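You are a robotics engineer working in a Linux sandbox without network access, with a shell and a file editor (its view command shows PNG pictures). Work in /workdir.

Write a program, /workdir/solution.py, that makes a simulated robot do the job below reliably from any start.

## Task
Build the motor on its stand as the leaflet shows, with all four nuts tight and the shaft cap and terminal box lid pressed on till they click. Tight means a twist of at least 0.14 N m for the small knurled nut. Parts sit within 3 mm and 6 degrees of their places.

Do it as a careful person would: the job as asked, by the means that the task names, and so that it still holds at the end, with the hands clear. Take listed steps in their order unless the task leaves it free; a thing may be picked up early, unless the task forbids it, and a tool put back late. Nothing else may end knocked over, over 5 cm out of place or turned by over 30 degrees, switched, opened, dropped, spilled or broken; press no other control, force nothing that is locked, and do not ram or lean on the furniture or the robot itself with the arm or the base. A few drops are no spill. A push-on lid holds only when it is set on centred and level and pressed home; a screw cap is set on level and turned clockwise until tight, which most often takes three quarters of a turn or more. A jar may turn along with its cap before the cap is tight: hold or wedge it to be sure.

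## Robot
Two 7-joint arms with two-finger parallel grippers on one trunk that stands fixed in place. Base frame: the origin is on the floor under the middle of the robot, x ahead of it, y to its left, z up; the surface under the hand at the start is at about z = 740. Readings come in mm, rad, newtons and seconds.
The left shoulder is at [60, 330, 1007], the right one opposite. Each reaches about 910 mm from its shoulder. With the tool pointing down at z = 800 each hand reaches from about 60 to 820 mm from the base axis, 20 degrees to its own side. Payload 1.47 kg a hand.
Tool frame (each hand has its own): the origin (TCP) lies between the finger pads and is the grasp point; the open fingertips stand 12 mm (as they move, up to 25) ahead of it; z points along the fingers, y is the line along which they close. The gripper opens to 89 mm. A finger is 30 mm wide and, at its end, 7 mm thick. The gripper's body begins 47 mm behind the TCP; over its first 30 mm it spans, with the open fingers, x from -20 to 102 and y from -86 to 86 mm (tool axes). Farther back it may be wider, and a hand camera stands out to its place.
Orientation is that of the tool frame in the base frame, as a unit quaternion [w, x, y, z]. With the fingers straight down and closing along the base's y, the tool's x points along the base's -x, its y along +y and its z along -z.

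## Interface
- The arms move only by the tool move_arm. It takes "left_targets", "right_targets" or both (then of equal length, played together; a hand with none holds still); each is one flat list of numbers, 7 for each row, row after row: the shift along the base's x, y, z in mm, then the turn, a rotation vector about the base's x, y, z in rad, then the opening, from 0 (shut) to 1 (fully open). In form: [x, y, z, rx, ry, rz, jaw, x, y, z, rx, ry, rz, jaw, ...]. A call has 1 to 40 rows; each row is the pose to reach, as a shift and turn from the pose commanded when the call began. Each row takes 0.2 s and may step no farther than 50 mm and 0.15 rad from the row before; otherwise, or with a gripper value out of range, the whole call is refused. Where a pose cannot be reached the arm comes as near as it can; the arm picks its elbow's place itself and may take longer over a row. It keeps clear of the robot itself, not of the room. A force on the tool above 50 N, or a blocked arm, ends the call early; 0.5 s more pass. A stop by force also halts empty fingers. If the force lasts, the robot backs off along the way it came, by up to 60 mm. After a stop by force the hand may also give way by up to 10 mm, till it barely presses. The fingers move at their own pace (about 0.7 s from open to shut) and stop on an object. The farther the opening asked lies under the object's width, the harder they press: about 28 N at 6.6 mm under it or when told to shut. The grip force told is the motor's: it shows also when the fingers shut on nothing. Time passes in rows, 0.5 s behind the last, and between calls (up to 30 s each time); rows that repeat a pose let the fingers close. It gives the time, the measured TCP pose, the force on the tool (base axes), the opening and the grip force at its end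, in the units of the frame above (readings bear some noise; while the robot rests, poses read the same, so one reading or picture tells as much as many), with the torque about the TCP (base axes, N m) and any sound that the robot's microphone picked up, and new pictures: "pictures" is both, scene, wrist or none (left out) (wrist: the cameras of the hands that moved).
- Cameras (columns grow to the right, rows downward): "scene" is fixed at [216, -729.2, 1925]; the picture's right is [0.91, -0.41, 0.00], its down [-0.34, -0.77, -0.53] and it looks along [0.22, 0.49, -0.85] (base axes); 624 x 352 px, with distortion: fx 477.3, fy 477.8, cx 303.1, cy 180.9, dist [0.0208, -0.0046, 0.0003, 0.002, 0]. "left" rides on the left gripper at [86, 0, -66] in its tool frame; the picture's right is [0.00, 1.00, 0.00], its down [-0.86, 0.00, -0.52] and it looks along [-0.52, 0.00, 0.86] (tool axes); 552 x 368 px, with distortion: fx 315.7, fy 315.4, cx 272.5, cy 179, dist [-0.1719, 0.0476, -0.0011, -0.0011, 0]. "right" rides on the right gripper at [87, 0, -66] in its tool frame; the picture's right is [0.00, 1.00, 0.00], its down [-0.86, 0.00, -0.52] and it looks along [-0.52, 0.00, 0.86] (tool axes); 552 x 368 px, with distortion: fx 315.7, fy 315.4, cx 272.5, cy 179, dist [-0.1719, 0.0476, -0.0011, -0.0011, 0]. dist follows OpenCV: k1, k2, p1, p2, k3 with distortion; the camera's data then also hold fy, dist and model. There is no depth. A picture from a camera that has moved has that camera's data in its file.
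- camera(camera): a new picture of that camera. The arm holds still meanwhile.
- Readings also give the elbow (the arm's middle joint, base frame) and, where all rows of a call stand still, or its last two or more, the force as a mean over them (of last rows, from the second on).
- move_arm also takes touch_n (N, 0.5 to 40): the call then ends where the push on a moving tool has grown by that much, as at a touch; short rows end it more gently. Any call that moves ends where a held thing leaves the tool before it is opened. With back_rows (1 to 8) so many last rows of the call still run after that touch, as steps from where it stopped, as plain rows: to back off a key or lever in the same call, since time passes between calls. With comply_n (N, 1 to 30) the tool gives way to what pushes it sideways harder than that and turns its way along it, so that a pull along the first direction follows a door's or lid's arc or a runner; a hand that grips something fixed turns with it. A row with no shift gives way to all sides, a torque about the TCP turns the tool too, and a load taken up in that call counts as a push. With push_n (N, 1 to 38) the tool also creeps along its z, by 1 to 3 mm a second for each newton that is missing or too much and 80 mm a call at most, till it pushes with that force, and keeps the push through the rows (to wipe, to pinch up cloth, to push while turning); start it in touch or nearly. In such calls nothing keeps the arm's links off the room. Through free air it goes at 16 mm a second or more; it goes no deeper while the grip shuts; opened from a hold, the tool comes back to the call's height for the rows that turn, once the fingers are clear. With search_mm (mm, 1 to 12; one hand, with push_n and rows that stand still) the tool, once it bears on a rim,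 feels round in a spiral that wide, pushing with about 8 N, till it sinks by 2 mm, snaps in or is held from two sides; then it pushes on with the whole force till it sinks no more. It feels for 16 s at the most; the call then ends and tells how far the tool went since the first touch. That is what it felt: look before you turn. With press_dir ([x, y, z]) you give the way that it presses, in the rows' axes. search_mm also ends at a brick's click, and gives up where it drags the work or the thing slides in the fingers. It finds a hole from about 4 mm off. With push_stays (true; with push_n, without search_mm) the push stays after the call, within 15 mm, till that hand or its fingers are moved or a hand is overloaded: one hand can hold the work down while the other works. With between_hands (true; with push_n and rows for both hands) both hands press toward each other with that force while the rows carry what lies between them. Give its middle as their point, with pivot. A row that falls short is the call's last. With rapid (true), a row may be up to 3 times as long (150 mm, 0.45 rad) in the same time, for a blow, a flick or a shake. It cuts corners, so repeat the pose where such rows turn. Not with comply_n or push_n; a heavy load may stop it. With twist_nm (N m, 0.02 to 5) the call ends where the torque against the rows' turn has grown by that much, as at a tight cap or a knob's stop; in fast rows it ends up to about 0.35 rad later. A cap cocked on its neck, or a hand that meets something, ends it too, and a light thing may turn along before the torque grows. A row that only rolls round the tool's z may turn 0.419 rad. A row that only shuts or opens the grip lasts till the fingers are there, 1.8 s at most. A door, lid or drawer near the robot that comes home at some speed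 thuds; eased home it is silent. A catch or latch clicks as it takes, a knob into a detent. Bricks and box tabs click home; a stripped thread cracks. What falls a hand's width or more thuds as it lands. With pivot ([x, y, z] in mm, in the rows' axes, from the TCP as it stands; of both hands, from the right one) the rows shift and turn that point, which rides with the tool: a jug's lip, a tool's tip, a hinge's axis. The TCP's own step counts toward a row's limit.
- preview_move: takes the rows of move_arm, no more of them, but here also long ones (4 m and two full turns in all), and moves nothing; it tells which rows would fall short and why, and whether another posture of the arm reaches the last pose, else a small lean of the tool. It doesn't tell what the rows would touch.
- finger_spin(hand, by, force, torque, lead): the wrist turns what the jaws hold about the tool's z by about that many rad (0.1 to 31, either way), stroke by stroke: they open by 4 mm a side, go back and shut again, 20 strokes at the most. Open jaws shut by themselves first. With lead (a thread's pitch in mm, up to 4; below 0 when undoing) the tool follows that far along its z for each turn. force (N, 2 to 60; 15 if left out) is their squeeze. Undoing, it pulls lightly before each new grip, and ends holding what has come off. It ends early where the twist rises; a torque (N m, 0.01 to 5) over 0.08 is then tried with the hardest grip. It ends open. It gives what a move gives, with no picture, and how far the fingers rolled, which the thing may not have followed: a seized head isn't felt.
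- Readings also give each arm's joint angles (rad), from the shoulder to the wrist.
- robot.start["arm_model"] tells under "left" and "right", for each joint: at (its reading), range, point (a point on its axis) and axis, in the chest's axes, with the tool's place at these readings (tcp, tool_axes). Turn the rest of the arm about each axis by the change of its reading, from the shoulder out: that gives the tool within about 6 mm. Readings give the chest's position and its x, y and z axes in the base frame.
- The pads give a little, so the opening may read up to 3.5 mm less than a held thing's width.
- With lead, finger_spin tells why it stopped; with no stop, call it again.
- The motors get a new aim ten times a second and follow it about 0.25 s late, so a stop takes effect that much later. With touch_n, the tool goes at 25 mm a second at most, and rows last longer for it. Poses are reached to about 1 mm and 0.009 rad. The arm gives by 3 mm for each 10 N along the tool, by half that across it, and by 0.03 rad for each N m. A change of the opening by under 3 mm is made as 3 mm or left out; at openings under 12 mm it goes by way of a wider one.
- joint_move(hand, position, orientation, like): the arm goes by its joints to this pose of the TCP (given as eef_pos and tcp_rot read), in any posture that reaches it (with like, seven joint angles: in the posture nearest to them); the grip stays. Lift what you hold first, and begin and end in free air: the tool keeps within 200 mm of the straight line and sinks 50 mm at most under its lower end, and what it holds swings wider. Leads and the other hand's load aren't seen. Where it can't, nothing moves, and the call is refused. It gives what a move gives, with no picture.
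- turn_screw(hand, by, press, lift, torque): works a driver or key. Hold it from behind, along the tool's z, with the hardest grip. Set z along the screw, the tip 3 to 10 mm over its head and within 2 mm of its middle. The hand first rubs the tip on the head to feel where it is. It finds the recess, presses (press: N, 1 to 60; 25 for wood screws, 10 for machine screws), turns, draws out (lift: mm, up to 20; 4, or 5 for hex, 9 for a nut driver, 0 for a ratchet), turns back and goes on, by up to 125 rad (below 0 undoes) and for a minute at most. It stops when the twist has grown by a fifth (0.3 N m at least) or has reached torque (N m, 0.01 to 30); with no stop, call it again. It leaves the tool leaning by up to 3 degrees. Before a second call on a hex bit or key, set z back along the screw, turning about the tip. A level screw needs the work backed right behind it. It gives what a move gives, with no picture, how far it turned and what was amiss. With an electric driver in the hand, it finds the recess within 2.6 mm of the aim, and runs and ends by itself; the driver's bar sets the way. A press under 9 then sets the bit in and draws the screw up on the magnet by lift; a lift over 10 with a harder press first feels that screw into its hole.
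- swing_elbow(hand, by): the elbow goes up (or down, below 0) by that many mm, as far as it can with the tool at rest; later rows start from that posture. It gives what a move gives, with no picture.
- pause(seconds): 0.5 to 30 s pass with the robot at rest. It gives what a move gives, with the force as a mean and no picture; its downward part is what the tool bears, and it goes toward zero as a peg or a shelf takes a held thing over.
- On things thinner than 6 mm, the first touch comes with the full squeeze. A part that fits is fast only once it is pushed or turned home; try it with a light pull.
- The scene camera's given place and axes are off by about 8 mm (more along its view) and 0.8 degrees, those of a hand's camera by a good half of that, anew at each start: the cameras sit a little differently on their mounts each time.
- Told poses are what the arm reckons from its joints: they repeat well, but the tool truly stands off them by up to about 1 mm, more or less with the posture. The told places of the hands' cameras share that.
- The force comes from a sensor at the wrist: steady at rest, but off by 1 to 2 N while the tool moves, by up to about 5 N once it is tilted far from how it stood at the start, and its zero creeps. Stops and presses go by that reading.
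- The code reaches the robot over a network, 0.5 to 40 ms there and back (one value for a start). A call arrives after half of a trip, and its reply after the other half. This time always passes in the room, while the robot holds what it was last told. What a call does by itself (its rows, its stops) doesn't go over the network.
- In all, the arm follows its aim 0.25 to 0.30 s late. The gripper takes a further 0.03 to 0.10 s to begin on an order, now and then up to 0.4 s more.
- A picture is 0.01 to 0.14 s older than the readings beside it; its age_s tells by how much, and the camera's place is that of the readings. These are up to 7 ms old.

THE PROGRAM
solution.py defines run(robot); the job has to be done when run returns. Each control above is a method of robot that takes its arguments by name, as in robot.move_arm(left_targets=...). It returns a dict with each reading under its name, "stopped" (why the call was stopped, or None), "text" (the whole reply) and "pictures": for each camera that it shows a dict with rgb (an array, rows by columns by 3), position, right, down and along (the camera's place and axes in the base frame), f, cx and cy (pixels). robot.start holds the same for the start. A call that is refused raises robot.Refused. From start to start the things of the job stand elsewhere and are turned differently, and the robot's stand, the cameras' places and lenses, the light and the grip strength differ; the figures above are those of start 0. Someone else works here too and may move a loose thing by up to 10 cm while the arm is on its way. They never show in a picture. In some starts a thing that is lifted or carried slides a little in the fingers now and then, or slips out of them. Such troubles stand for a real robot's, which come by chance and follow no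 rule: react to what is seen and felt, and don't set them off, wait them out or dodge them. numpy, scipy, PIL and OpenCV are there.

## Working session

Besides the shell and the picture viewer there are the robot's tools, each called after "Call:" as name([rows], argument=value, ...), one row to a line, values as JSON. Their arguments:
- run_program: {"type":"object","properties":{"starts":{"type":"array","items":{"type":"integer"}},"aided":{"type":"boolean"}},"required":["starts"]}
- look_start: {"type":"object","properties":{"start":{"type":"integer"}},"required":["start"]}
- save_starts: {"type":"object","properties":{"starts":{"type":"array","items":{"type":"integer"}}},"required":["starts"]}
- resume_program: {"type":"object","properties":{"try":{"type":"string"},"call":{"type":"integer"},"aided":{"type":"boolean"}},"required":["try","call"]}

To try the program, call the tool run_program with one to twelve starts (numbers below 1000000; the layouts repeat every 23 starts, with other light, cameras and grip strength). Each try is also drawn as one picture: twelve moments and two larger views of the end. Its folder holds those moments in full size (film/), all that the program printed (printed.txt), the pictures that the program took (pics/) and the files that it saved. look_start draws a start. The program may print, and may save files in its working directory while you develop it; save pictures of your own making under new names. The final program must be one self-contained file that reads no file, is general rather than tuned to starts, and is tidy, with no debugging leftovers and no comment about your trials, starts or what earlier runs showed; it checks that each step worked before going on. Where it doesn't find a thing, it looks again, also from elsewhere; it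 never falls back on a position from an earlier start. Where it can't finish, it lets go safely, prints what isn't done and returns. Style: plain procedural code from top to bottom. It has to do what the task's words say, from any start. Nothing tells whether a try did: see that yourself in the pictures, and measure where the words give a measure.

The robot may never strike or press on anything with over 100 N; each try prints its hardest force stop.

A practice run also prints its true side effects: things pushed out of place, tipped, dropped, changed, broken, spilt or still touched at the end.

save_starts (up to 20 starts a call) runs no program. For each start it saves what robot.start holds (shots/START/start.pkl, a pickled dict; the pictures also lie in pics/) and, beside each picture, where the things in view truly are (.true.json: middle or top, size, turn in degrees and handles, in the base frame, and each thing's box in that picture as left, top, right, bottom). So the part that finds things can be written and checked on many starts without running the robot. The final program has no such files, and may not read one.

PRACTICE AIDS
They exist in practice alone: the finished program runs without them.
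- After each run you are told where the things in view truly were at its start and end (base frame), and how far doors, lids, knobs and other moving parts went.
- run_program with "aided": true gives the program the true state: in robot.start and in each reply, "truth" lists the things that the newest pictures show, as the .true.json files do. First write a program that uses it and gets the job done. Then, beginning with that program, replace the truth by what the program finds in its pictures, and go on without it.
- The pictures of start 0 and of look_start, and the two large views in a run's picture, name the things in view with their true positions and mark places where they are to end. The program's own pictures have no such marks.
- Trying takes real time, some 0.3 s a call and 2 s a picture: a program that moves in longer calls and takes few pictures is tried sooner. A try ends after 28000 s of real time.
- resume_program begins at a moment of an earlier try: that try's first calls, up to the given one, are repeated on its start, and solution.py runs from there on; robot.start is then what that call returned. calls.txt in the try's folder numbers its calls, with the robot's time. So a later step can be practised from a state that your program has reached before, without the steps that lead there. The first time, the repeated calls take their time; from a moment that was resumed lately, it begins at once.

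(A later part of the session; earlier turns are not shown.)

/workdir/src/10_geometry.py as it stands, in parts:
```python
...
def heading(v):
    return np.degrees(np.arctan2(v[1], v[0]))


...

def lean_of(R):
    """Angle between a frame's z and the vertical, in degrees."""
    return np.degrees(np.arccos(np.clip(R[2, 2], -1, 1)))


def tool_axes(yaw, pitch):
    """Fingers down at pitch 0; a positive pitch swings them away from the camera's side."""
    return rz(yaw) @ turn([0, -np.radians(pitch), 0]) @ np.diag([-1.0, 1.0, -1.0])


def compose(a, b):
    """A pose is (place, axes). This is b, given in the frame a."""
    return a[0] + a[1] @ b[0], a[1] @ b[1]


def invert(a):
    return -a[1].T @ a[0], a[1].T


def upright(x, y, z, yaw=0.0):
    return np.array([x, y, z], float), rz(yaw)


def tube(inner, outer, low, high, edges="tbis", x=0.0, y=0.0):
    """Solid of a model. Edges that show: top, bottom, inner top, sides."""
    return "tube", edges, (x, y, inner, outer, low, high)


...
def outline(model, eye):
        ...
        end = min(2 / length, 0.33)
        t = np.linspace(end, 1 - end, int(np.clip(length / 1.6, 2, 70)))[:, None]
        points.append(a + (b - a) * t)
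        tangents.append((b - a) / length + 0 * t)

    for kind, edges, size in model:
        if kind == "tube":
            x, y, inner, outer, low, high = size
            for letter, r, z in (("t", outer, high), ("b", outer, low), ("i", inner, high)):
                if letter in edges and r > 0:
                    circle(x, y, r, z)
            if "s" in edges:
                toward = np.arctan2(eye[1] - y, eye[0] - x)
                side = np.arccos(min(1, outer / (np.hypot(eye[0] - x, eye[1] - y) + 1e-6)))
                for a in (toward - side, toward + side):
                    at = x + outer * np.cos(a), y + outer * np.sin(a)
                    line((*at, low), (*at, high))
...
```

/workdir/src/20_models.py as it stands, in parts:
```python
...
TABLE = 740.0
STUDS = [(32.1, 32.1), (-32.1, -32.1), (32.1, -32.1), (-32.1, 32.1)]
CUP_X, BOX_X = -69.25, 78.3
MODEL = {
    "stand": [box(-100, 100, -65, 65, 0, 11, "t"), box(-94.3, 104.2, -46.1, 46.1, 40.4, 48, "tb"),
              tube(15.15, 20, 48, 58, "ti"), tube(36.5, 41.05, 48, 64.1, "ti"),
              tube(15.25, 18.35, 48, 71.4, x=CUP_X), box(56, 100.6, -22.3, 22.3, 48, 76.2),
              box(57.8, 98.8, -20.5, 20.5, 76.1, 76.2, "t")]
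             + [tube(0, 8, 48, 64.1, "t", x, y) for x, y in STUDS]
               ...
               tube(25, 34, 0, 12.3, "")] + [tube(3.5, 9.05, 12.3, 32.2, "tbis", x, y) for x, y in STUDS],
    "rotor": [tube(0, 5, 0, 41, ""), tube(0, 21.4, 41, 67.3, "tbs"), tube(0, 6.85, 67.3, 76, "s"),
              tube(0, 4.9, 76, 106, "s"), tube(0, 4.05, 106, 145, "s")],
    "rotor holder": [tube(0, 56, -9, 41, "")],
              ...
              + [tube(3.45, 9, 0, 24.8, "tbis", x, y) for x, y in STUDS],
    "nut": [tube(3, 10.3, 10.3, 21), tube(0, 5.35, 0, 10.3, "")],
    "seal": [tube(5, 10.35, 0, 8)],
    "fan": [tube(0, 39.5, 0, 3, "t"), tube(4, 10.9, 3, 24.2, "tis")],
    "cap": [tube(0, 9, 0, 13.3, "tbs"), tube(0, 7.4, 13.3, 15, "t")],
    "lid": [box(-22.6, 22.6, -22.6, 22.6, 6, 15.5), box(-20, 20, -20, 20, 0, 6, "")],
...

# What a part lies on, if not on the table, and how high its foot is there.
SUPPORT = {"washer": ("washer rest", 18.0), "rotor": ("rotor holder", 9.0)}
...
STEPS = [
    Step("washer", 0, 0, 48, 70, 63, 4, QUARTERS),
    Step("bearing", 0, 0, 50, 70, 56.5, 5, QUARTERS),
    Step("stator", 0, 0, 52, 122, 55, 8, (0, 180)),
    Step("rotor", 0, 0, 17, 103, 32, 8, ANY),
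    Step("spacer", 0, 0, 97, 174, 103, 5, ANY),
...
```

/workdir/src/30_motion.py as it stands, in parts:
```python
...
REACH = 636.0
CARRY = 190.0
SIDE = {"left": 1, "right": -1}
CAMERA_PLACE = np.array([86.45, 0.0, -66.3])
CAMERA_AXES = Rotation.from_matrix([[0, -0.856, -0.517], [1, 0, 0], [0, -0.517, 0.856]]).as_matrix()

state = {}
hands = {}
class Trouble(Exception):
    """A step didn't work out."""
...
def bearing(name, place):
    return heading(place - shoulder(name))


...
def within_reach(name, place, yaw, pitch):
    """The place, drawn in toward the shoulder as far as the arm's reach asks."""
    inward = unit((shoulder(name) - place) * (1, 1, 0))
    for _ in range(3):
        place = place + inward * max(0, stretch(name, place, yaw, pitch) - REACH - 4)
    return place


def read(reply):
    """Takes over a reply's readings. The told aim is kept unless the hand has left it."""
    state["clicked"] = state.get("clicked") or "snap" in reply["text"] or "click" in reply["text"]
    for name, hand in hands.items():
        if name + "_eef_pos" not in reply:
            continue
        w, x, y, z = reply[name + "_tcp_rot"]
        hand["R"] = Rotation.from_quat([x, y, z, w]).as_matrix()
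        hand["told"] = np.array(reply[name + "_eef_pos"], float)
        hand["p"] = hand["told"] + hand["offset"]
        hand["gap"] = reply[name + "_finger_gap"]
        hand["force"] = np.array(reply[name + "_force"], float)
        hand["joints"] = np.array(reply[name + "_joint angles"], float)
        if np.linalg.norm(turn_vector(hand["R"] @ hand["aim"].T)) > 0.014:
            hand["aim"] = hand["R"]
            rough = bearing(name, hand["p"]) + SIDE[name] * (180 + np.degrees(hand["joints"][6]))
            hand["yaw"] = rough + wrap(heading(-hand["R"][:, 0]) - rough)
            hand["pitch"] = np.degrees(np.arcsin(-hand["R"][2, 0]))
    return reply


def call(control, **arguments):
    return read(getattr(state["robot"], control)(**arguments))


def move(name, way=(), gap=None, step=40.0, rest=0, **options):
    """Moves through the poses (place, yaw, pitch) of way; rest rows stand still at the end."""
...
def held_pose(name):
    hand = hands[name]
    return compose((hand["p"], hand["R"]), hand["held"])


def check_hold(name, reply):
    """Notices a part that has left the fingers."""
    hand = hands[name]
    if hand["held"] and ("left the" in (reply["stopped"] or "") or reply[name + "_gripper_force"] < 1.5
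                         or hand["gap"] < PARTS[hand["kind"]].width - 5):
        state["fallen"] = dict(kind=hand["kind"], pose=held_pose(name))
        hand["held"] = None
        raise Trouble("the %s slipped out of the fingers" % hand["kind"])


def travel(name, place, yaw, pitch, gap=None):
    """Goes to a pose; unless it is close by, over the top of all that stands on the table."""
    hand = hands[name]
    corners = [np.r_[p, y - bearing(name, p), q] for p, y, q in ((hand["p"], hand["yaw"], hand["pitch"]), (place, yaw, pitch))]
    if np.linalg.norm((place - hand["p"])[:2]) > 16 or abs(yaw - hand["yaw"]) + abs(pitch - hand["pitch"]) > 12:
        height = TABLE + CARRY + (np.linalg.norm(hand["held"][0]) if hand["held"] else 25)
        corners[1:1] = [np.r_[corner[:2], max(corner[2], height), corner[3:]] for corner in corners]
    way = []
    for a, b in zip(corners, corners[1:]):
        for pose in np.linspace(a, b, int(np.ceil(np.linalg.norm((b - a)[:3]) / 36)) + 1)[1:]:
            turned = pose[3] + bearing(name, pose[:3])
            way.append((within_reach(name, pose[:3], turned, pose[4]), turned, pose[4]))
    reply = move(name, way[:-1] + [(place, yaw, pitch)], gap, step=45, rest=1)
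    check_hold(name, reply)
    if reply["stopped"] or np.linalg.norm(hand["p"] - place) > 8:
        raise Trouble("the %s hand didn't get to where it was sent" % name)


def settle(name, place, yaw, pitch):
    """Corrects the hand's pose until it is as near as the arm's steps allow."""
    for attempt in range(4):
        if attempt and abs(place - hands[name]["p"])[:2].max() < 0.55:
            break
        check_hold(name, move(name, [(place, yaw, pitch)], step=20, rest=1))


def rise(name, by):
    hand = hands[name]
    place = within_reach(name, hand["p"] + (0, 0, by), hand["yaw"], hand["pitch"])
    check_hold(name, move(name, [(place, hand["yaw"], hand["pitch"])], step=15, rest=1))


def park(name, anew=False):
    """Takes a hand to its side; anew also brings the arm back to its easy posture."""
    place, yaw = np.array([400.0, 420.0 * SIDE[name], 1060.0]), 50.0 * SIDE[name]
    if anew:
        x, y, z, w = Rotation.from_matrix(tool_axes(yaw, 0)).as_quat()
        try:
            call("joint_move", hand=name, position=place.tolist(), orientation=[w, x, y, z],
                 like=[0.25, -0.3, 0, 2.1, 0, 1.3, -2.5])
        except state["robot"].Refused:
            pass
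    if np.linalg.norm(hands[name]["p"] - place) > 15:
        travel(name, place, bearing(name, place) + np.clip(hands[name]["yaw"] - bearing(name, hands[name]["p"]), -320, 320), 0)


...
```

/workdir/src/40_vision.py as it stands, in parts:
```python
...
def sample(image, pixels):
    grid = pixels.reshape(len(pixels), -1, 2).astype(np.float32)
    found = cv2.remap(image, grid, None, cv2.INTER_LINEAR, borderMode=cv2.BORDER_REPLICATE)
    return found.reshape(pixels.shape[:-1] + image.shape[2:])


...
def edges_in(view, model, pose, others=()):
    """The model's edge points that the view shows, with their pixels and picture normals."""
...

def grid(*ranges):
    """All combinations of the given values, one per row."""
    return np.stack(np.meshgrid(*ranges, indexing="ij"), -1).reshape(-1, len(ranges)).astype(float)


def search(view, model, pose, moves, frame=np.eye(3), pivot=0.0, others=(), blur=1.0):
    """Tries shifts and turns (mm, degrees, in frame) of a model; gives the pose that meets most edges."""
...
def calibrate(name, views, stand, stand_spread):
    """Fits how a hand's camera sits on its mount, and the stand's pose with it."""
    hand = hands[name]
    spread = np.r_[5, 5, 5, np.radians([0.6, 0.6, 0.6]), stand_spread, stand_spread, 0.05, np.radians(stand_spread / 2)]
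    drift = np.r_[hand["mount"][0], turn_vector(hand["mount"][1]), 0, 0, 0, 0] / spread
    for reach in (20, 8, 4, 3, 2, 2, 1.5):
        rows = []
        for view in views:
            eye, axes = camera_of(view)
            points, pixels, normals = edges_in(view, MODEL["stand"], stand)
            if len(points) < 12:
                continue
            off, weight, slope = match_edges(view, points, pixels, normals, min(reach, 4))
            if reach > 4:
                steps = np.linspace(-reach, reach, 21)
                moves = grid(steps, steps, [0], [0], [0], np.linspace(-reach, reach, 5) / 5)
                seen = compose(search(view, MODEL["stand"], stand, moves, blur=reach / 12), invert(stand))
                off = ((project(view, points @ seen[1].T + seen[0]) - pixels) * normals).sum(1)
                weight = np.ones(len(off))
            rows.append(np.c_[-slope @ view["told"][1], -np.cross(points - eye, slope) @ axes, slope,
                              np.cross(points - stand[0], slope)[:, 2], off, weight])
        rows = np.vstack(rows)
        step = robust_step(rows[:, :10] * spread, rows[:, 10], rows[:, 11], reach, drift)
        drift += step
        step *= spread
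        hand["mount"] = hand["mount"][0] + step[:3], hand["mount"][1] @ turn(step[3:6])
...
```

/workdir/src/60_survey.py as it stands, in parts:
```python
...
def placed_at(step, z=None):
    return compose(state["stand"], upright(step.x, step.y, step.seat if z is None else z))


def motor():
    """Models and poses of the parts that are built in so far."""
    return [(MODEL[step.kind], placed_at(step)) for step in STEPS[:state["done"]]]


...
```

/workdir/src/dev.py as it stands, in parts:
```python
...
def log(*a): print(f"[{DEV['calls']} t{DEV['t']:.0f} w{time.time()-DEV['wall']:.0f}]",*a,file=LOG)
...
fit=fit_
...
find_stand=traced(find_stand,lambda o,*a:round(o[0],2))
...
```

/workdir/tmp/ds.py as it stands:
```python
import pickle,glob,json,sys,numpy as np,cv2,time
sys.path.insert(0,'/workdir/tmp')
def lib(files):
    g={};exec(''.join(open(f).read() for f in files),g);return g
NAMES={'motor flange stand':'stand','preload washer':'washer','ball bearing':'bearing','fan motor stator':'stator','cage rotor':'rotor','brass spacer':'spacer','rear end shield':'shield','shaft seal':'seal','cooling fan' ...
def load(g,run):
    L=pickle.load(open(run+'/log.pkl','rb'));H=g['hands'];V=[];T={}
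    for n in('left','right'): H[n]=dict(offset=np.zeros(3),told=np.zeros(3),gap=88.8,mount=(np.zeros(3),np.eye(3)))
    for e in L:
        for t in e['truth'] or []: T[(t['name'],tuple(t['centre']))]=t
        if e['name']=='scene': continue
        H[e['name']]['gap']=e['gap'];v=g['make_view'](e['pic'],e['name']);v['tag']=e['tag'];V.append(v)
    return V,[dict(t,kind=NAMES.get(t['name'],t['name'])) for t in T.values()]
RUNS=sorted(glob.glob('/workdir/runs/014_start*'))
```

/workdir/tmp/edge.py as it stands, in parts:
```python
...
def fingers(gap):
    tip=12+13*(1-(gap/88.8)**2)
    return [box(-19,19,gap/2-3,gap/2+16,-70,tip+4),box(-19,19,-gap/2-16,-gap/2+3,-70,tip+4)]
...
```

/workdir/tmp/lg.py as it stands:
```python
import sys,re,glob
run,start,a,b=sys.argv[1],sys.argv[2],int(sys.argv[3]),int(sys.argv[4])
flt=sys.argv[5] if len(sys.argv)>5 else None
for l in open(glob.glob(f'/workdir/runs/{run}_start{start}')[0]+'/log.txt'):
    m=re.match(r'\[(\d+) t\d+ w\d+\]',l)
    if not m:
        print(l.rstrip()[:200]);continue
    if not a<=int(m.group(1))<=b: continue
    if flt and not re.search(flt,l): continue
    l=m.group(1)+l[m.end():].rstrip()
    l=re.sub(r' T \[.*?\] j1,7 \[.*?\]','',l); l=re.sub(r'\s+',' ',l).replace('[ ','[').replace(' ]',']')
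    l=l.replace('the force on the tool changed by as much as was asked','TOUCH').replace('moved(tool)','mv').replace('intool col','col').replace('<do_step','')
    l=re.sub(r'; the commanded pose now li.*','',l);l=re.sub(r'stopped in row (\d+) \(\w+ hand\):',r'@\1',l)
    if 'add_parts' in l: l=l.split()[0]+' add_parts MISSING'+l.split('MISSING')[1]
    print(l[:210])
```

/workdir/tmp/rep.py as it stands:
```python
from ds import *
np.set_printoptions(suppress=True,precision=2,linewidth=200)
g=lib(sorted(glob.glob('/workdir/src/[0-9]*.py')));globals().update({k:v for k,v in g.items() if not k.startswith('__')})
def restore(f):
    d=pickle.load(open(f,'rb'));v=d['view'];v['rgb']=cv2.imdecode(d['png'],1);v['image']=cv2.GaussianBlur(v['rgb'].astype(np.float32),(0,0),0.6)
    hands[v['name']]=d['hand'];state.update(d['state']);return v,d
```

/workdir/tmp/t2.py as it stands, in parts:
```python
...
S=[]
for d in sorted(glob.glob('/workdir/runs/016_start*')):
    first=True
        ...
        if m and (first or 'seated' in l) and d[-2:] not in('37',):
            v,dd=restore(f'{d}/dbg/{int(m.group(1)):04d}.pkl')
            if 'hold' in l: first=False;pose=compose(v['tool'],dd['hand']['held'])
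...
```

View /workdir/tmp/o.jpg

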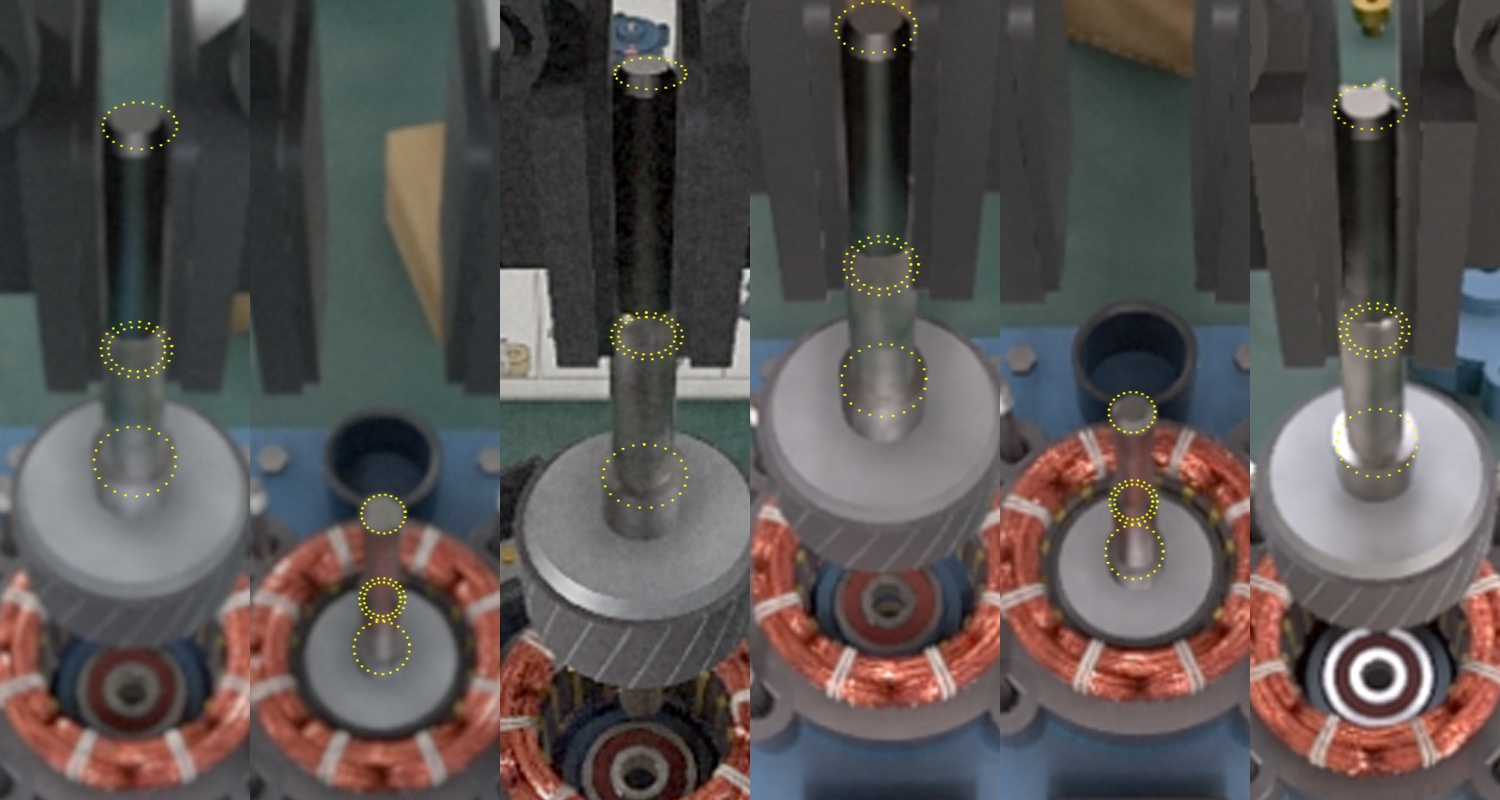

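```bash
cd /workdir; python3 - <<'E'
import pickle,glob,re,numpy as np
d=pickle.load(open(sorted(glob.glob('shots/*/start.pkl'))[0],'rb'))
for n in('left','right'):
    m=d['arm_model'][n]
    print(n,{k:(v if k!='joints' else [(j['range']) for j in v]) for k,v in m.items()} if isinstance(m,dict) else m)
for f in sorted(glob.glob('runs/016_*/log.txt')):
    J={'L':[],'R':[]}
    for l in open(f):
        m=re.search(r'\] ([LR]) .*j1,7 \[\s*(\S+)\s+(\S+?)\s*\]',l)
        if m: J[m.group(1)].append(float(m.group(2)))
    print(f[14:16],*[f"{k} {min(v)} {max(v)}" for k,v in J.items() if v], sum('out of reach' in l for l in open(f)))
E
grep -h "fit is_seated" runs/016_*/log.txt | sed -e 's/  */ /g' | awk '{for(i=1;i<=NF;i++){if($i=="q")q=$(i+1);if($i=="lean"){l=$(i+1);z=$(i-1)}}; a[$6]=a[$6]" "q"/"z"/"l} END{for(k in a)print k,a[k]}'; python3 tmp/lg.py 016 36 399 401; grep -h "out of reach" runs/016_*/log.txt | cut -c1-60,150-420 | head
```

```text
left {'at': [0.68906, -0.27873, -0.25203, 2.07502, -0.07051, 1.33745, -2.67891], 'range': [[-3.05433, 3.05433], [-2.02458, 2.05949], [-3.05433, 3.05433], [-0.05236, 3.15905], [-3.05433, 3.05433], [-1.65806, 3.10669], [-3.05433, 3.05433]], 'point': [[60.0, 330.0, 0.0], [60.0, 330.0, 0.0], [-2.2, 381.3, 281.7], [43.8, 360.3, 295.7], [360.4, 208.5, 291.7], [360.4, 208.5, 291.7], [428.5, 174.6, 194.7]], 'axis': [[0.0, 0.0, -1.0], [0.6358, 0.7719, 0.0], [0.2124, -0.175, -0.9614], [0.4306, 0.8999, -0.0686], [-0.8706, 0.4342, 0.2312], [0.4463, 0.8949, -0.0001], [0.0, 0.0001, 1.0]], 'slides': [False, False, False, False, False, False, False], 'tcp': [428.5, 174.5, 44.9], 'tool_axes': [[-1.0, -0.0002, 0.0], [-0.0002, 1.0, -0.0001], [0.0, -0.0001, -1.0]]}
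right {'at': [1.32069, -0.69935, -0.77789, 2.23036, -0.47368, 1.46747, -2.41152], 'range': [[-3.05433, 3.05433], [-2.02458, 2.05949], [-3.05433, 3.05433], [-0.05236, 3.15905], [-3.05433, 3.05433], [-1.65806, 3.10669], [-3.05433, 3.05433]], 'point': [[60.0, -330.0, 0.0], [60.0, -330.0, 0.0], [13.3, -512.8, 224.2], [56.1, -494.2, 248.3], [339.0, -288.7, 280.4], [339.0, -288.7, 280.4], [395.6, -238.4, 183.2]], 'axis': [[0.0, 0.0, 1.0], [-0.9689, 0.2476, 0.0], [-0.1594, -0.6237, 0.7652], [-0.5572, 0.6967, 0.4518], [0.7417, 0.6623, -0.1065], [-0.6662, 0.7458, -0.002], [-0.0012, -0.0037, -1.0]], 'slides': [False, False, False, False, False, False, False], 'tcp': [395.4, -239.0, 33.4], 'tool_axes': [[-1.0, 0.001, 0.0012], [0.001, 1.0, -0.0037], [-0.0012, -0.0037, -1.0]]}
35 L -0.1 0.7 R 0.0 0.9 0
36 L 0.0 3.1 R 0.0 1.4 1
37 L -0.9 1.4 R -1.0 1.1 0
38 L 0.0 0.0 R 0.0 2.0 0
39 L -0.1 1.0 R 0.0 1.0 0
40 L -0.1 0.9 R 0.0 1.2 0
41 L -0.1 1.0 R 0.0 1.1 0
42 L -2.0 0.9 R -3.0 1.0 0
43 L 0.0 1.2 R 0.0 1.2 0
44 L -1.2 0.8 R -2.1 1.1 0
45 L -0.9 1.1 R 0.0 1.0 0
49 L 0.0 0.0 R 0.0 0.9 1
rotor  0.42/15.1/1.1 0.56/27.1/0.2 0.62/14.4/1.2 0.40/15.3/1.3 0.43/14.5/1.3 0.40/32.0/1.0
spacer  0.85/97.0/0.9 0.83/94.9/0.9 0.80/95.4/1.9 0.78/98.2/2.8 0.72/96.0/0.5
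nut  0.82/110.4/1.3 0.88/110.0/1.7 0.92/109.3/1.5 0.90/109.4/2.0 0.87/108.2/2.1
washer  0.32/56.6/1.2 0.37/56.6/2.4 0.30/61.7/2.1 0.27/47.2/0.6 0.22/61.5/0.6 0.42/56.1/4.2 0.52/47.4/0.7 0.31/55.7/2.6
shield  0.68/83.8/0.8 0.73/83.7/0.5 0.67/84.2/0.9 0.80/84.3/0.1 0.61/84.1/0.1
stator  0.45/51.9/0.3 0.52/51.6/0.9 0.57/52.7/0.5 0.49/53.0/1.0 0.45/52.1/0.9 0.49/51.5/0.9 0.57/52.1/0.6 0.52/52.3/0.7
bearing  0.84/49.8/0.8 0.76/104.5/1.2 0.95/49.7/1.4 0.99/50.5/0.8 0.99/50.3/1.3 0.87/106.3/1.9 1.00/51.1/0.9 0.97/104.7/1.3 0.96/49.6/0.8 0.99/50.2/0.9 0.86/105.6/1.7 0.97/50.1/1.0 0.94/105.0/1.1
399 L travel<look_at 25 p [554.5 19.4 1018.1] tip 266.0 yaw 10/-15 gap 88.8 0N F [0.4 -0.2 -0.2]
400 add_parts MISSING ['nut']
401 L travel<look_at 16 p [591. -31.2 1011.6] tip 259.5 yaw 71/-8 gap 88.8 0N F [0.3 0.2 0.2] left hand out of reach, approached as far as the arm can: row 11 (row 11: joint 1 at its end (1 is at the shoulder);
401 !! recover TROUBLE the left hand didn't get to where it was sent
[401 t864 w1910] L travel<look_at 16 p [ 591.   -31.2 1011.6left hand out of reach, approached as far as the arm can: row 11 (row 11: joint 1 at its end (1 is at the shoulder); short by 7.0 mm and 0.105 rad)
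[15 t24 w36] R travel<look_at 17 p [ 688.6  -85.6 1021.2] tiight hand out of reach, approached as far as the arm can: row 8 (row 8: the arm is stretched; short by 2.0 mm and 0.07 rad)
```

```bash
cd /workdir/tmp; cat > t3.py <<'E'
from rep import *
import re
from scipy.optimize import minimize
S=[]
for d in sorted(glob.glob('/workdir/runs/016_start*')):
    first=True
    for l in open(d+'/log.txt'):
        m=re.match(r'\[(\d+) .*fit (measure_hold<line_up|is_seated<do_step|locate<approach) rotor',l)
        if not m or d[-2:]=='37': continue
        k=m.group(2)[:3]
        if k!='is_' and not first: continue
        v,dd=restore(f'{d}/dbg/{int(m.group(1)):04d}.pkl');oth=[]
        if k=='mea': first=False;pose=compose(v['tool'],dd['hand']['held'])
        elif k=='is_': pose=placed_at(STEPS[3]);oth=motor()
        else: pose=[p for p in state['parts'] if p['kind']=='rotor'][0]['pose']
        S.append([v,dict(dd['hand']),pose,k,oth,d[-2:]])
def model(p): return [tube(0,5,0,41,""),tube(0,p[0],p[1],p[2],"tbs"),tube(0,p[3],p[2],p[4],"t"),tube(0,p[5],p[4],80,"ts"),tube(0,p[6],80,113,"s"),tube(0,4.0,113,145,"s"),tube(0,p[7],145,146,"t")]
def resp(p):
    out=[]
    for v,h,pose,k,oth,_ in S:
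        hands[v['name']]=h;_,u,n=edges_in(v,model(p),pose,oth)
        c=np.linalg.norm(sample(v['image'],u+.7*n)-sample(v['image'],u-.7*n),axis=1);out.append(np.mean(c/(c+8)))
    return np.mean(out)
p=np.array([20.6,41,65,18.9,68,6.5,4.9,2.9])
for it in range(3):
    for s in S:
        hands[s[0]['name']]=s[1];new,q=fit([s[0]],model(p),s[2],(1,1,.01,0,0,0),s[4])
        if it==2: print(s[5],s[3],round(q,2),end='; ')
        s[2]=new
    for i in range(len(p)):
        st=np.arange(-4,5)*(.3 if i in(1,2,4) else .12);r=[resp(p+np.eye(len(p))[i]*x) for x in st];p[i]+=st[np.argmax(r)]
    print(p,resp(p))
E
python3 t3.py
```

```text
[20.36 39.8  64.7  18.9  67.7   6.98  4.78  2.78] 0.73563945
[20.24 39.2  64.4  18.78 67.4   7.1   4.78  2.78] 0.7380067
36 loc 0.65; 36 mea 0.68; 36 is_ 0.53; 39 loc 0.74; 39 mea 0.67; 40 loc 0.74; 40 mea 0.69; 40 is_ 0.66; 41 loc 0.62; 41 mea 0.7; 41 is_ 0.68; 42 loc 0.67; 42 loc 0.71; 42 mea 0.45; 42 is_ 0.56; 43 loc 0.78; 43 mea 0.72; 43 is_ 0.68; 45 loc 0.64; 45 mea 0.65; 45 is_ 0.62; [20.12 38.9  64.4  18.78 67.4   7.1   4.78  2.78] 0.738037
```

```bash
cd /workdir; cp -r src tmp/src_016; python3 - <<'E'
import re
def sub(f,a,b,n=1):
    s=open(f).read();assert s.count(a)>=1,(f,a);open(f,'w').write(s.replace(a,b) if n==0 else s.replace(a,b,n))
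f='src/10_geometry.py'
sub(f,'"""Solid of a model. Edges that show: top, bottom, inner top, sides."""','"""Solid of a model. Edges that show: t top, b bottom, i inner top, j inner bottom, s sides."""')
sub(f,'(("t", outer, high), ("b", outer, low), ("i", inner, high))','(("t", outer, high), ("b", outer, low), ("i", inner, high), ("j", inner, low))')
sub(f,'''def lean_of(R):''','''def apart(a, b):
    """How far two places lie apart in plan."""
    return np.linalg.norm(np.subtract(a, b)[..., :2], axis=-1)


def grid(*ranges):
    """All combinations of the given values, one per row."""
    return np.stack(np.meshgrid(*ranges, indexing="ij"), -1).reshape(-1, len(ranges)).astype(float)


def lean_of(R):''')
sub('src/40_vision.py','''def grid(*ranges):
    """All combinations of the given values, one per row."""
    return np.stack(np.meshgrid(*ranges, indexing="ij"), -1).reshape(-1, len(ranges)).astype(float)


''','')
f='src/20_models.py'
sub(f,'''    "rotor": [tube(0, 5, 0, 41, ""), tube(0, 21.4, 41, 67.3, "tbs"), tube(0, 6.85, 67.3, 76, "s"),
              tube(0, 4.9, 76, 106, "s"), tube(0, 4.05, 106, 145, "s")],''','''    "rotor": [tube(0, 5, 0, 39.8, ""), tube(0, 20.3, 39.8, 64.7, "tbs"), tube(0, 18.9, 64.7, 67.7, "t"),
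              tube(0, 7, 67.7, 80, "ts"), tube(0, 4.8, 80, 113, "s"), tube(0, 4, 113, 145, "s"),
              tube(0, 2.8, 145, 146, "t")],''')
sub(f,'tube(0, 5.35, 0, 10.3, "")','tube(3, 5.35, 0, 10.3, "")')
sub(f,'tube(0, 9, 0, 13.3, "tbs")','tube(4, 9, 0, 13.3, "tbs")')
s=open(f).read();i=s.index('# What a part lies on')
open(f,'w').write(s[:i]+'''# What a part lies on at first, if not on the table, and how high its foot is there.
SUPPORT = {"washer": ("washer rest", 18.0), "rotor": ("rotor holder", 9.0)}
SQUARE = ("stator", "shield", "lid")

# radius, height: its size. width, tips: the fingers' gap on it and their tips' height over its foot.
# squeeze: how far the fingers close under that gap. pitch: the most that the hand may slant when setting it in.
# tilts: the other ways in which it can come to rest. waist: where on its axis it is gripped then.
Part = namedtuple("Part", "radius height width tips squeeze pitch tilts waist", defaults=((), 0.0))
PARTS = {
    "stator": Part(50, 43, 82.0, 15.0, 15, 0),
    "shield": Part(50, 35, 38.5, 27.0, 15, 0),
    "rotor": Part(45, 146, 8.0, 115.0, 15, 60, (90,), 121.0),
    "fan": Part(40, 24, 21.8, 14.0, 15, 0),
    "washer": Part(30, 2, 28.8, -3.0, 15, 10),
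    "lid": Part(28, 16, 45.2, 7.5, 15, 10),
    "bearing": Part(15, 9, 30.0, 4.0, 15, 0),
    "capacitor": Part(15, 63, 30.2, 42.0, 15, 10, (90,), 32.0),
    "nut": Part(10, 21, 20.6, 12.0, 15, 0, (90, 180), 15.6),
    "cap": Part(9, 15, 18.0, 3.0, 15, 0, (90, 180), 7.0),
    "seal": Part(10, 8, 20.7, 1.5, 4, 0, (90,), 4.0),
    "spacer": Part(8, 8, 16.8, 1.2, 15, 0, (90,), 4.0),
}

# The leaflet's steps. x, y, seat: where the part's foot ends, in the stand's frame. hover: the foot's
# height for lining up. caught: its height once it is surely in. push: in N. yaws: of the hand against the stand.
Step = namedtuple("Step", "kind x y seat hover caught push yaws")
QUARTERS, ANY = range(0, 360, 90), range(0, 360, 15)
STEPS = [
    Step("washer", 0, 0, 48, 73, 65, 4, QUARTERS),
    Step("bearing", 0, 0, 50, 70, 57.2, 5, QUARTERS),
    Step("stator", 0, 0, 52, 126, 58, 8, (0, 180)),
    Step("rotor", 0, 0, 17, 103, 45, 5, ANY),
    Step("spacer", 0, 0, 97, 174, 106, 5, ANY),
    Step("bearing", 0, 0, 105, 174, 113, 6, ANY),
    Step("shield", 0, 0, 84, 172, 92, 10, QUARTERS),
    *[Step("nut", x, y, 107.5, 127, 116.3, 4, ()) for x, y in STUDS],
    Step("seal", 0, 0, 119.3, 174, 126, 8, ANY),
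    Step("fan", 0, 0, 130, 174, 145, 10, ANY),
    Step("cap", 0, 0, 154.5, 174, 161, 8, ANY),
    Step("lid", BOX_X, 0, 70, 88, 74.5, 8, (180,)),
    Step("capacitor", CUP_X, 0, 48, 83, 62, 8, (-15, 0, 15)),
]
FASTENED = ("nut", "cap", "lid")


''')

f='src/30_motion.py'
s=open(f).read();i=s.index('def check_hold');j=s.index('def settle');k=s.index('def park')
s=s[:i]+'''def check_hold(name, reply):
    """Notices a part that has left the fingers."""
    hand = hands[name]
    if hand["held"] and ("left the" in (reply["stopped"] or "") or reply[name + "_gripper_force"] < 1.5
                         or hand["gap"] < PARTS[hand["kind"]].width - 5):
        release(name)
        raise Trouble("the %s slipped out of the fingers" % hand["kind"])


def release(name):
    """Notes where the held part has left the hand."""
    state["released"] = name, held_pose(name)[0]
    hands[name]["held"] = None


def route(name, place, yaw, pitch, pace):
    """Poses on the way to a pose, over all that stands between: high for an empty hand, low for a full one."""
    hand = hands[name]
    start = np.r_[hand["p"], hand["yaw"] - bearing(name, hand["p"]), hand["pitch"]]
    end = np.r_[place, yaw - bearing(name, place), pitch]
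    swing = np.linalg.norm(end[3:] - start[3:])
    if apart(start, end) < 16 and swing < 12:
        return []
    poses = np.linspace(start, end, int(max(apart(start, end) / pace, swing / 6.5)) + 2)
    poses[:, 3] += [bearing(name, pose[:3]) for pose in poses]
    if hand["held"]:
        heights = ndimage.maximum_filter1d(carrying_heights(name, poses), 3)
        poses[:, 2] = np.minimum(np.maximum.accumulate(heights), np.maximum.accumulate(heights[::-1])[::-1])
    else:
        poses[:, 2] = np.maximum(poses[:, 2], TABLE + OVERHEAD)
    return [(within_reach(name, pose[:3], *pose[3:]), *pose[3:]) for pose in poses]


def travel(name, place, yaw, pitch, gap=None, within=8.0):
    pace = 25.0 if hands[name]["held"] else 44.0
    reply = move(name, route(name, place, yaw, pitch, pace) + [(place, yaw, pitch)], gap, step=pace + 3, rest=1)
    check_hold(name, reply)
    if np.linalg.norm(hands[name]["p"] - place) + abs(hands[name]["yaw"] - yaw) > within:
        raise Trouble("the %s hand didn't get to where it was sent" % name)


'''+s[j:k]+'''def unwind(name):
    """Brings an arm, with its hand high up, to its side and back to its easy posture."""
    x, y, z, w = Rotation.from_matrix(tool_axes(50.0 * SIDE[name], 0)).as_quat()
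    try:
        call("joint_move", hand=name, position=list(PARKED[name]), orientation=[w, x, y, z],
             like=[0.25, -0.3, 0, 2.1, 0, 1.3, -2.5])
    except state["robot"].Refused:
        pass


def park(name):
    hand, place = hands[name], np.array(PARKED[name])
    if np.linalg.norm(hand["p"] - place) > 15:
        turned = np.clip(hand["yaw"] - bearing(name, hand["p"]), -320, 320)
        travel(name, place, bearing(name, place) + turned, 0, within=np.inf)


def make_room(name):
    """Parks the other hand, and unwinds an arm whose joints have crept toward their ends."""
    for other, hand in hands.items():
        wound = abs(hand["joints"][[0, 2, 4]]).max() > 1.9 and not hand["held"]
        if other != name or wound:
            park(other)
        if wound:
            unwind(other)


'''
s=s.replace('CARRY = 190.0\n','OVERHEAD = 215.0\n').replace('SIDE = {"left": 1, "right": -1}\n','SIDE = {"left": 1, "right": -1}\nPARKED = {name: (400.0, 420.0 * side, 1060.0) for name, side in SIDE.items()}\n')
s=s.replace('''state["clicked"] = state.get("clicked") or "snap" in reply["text"] or "click" in reply["text"]''','''state["clicked"] |= "snap" in reply["text"] or "click" in reply["text"]''')
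open(f,'w').write(s)

f='src/40_vision.py'
sub(f,'''    for reach in (20, 8, 4, 3, 2, 2, 1.5):
        rows = []''','''    for reach in (20, 12, 6, 4, 3, 3, 2, 2, 1.5):
        rows = []''')
sub(f,'''                steps = np.linspace(-reach, reach, 21)
                moves = grid(steps, steps, [0], [0], [0], np.linspace(-reach, reach, 5) / 5)
                seen = compose(search(view, MODEL["stand"], stand, moves, blur=reach / 12), invert(stand))
''','''                steps, few = np.linspace(-reach, reach, 13), np.linspace(-reach, reach, 3)
                moves = grid(steps, steps, 0.6 * few, [0], [0], few / 7)
                seen = compose(search(view, MODEL["stand"], stand, moves, axes, 55, blur=reach / 8), invert(stand))
''')
E
cd tmp; cat > t4.py <<'E'
from rep import *
import re
for d in sorted(glob.glob('/workdir/runs/016_start*')):
    F=sorted(glob.glob(d+'/dbg/*.pkl'));vs={};stand=None
    for f in F[:16]:
        v,dd=restore(f)
        if 'meet_stand' in dd['who']: vs.setdefault(v['name'],[]).append(v)
    T=[t for t in dd['truth'] if 'stand' in t['name']]
    for n,V in vs.items():
        V=V[:5];hands[n]['mount']=upright(0,0,0);t=time.time()
        st=stand or find_stand(V[:1])[1]
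        found,share=calibrate(n,V,st,2 if stand else 10);m=hands[n]['mount']
        f2,s2=calibrate(n,V,found,2 if stand else 10);stand=found
        print(d[-2:],n,f'{share:.2f} {s2:.2f}',found[0][:2],round(heading(found[1][:,0]),2),m[0],'again',hands[n]['mount'][0]-m[0],(f2[0]-found[0])[:2],round(time.time()-t))
E
python3 t4.py
```

```text
35 right 0.68 0.67 [697.53 110.03] -0.15 [ 2.37  5.65 -3.11] again [0. 0. 0.] [-0. -0.] 4
35 left 0.73 0.73 [697.21 109.93] -0.23 [ 3.8   3.25 -4.15] again [-0.  0.  0.] [0. 0.] 3
36 right 0.68 0.68 [555.22  -0.66] -96.51 [-2.05 -1.46 -8.36] again [ 0. -0.  0.] [-0. -0.] 4
36 left 0.66 0.66 [554.15  -0.76] -96.78 [ 0.58  5.47 -2.96] again [ 0.02 -0.01  0.  ] [-0. -0.] 3
37 right 0.73 0.73 [516.23 -52.27] -101.09 [-1.1   0.29  5.87] again [ 0.01 -0.    0.  ] [-0. -0.] 4
37 left 0.75 0.75 [517.41 -52.07] -101.16 [ 2.   -2.01  1.47] again [ 0. -0. -0.] [ 0. -0.] 3
38 right 0.65 0.65 [587.    52.51] -100.59 [ 1.55 -3.29 15.98] again [-0.   -0.   -0.01] [0. 0.] 4
39 right 0.72 0.72 [605.2   40.33] 29.71 [ 4.84 -1.22 -3.26] again [0. 0. 0.] [-0.  0.] 4
39 left 0.74 0.74 [605.37  40.19] 29.46 [ 0.85  2.43 -3.2 ] again [ 0. -0.  0.] [ 0. -0.] 3
40 right 0.73 0.73 [631.03 -26.16] -90.67 [-2.3   1.93 -0.59] again [-0. -0. -0.] [0. 0.] 4
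40 left 0.76 0.76 [631.42 -25.78] -90.73 [-1.63 -2.65  5.15] again [-0. -0.  0.] [ 0. -0.] 3
41 right 0.72 0.72 [592.5   58.09] 166.0 [-5.71 -2.77 -2.79] again [ 0.   -0.01  0.  ] [-0. -0.] 4
41 left 0.74 0.74 [592.97  58.64] 165.58 [-2.5   1.76 -4.76] again [-0.    0.01 -0.  ] [ 0. -0.] 3
42 right 0.70 0.70 [632.29  -9.02] -89.33 [-0.03  5.   -5.68] again [-0. -0.  0.] [ 0. -0.] 4
42 left 0.71 0.71 [632.23  -9.62] -89.24 [-1.06  1.38 -0.77] again [ 0. -0.  0.] [-0. -0.] 3
43 right 0.74 0.74 [478.22  -9.52] 36.94 [ -1.66  -2.64 -11.78] again [-0.02 -0.01  0.01] [-0. -0.] 4
43 left 0.77 0.77 [477.62  -9.17] 37.23 [1.18 1.91 2.48] again [-0.04  0.02 -0.  ] [-0. -0.] 3
44 right 0.71 0.71 [505.91  81.23] -179.77 [ 1.2  -1.58 -6.29] again [-0.   -0.01  0.  ] [-0.  0.] 3
44 left 0.68 0.68 [505.93  82.11] 179.94 [ 0.47 -1.98 -8.79] again [ 0.03  0.03 -0.01] [0. 0.] 3
45 right 0.66 0.66 [569.53 -67.95] -90.7 [ 3.58  0.13 -3.43] again [ 0.   -0.01  0.  ] [ 0. -0.] 4
45 left 0.72 0.72 [568.36 -67.95] -90.64 [ 2.03  1.32 -3.83] again [ 0.    0.01 -0.  ] [ 0. -0.] 3
49 right 0.70 0.70 [715.3  103.59] 5.12 [0.2  2.36 6.9 ] again [ 0. -0.  0.] [-0.  0.] 3
```

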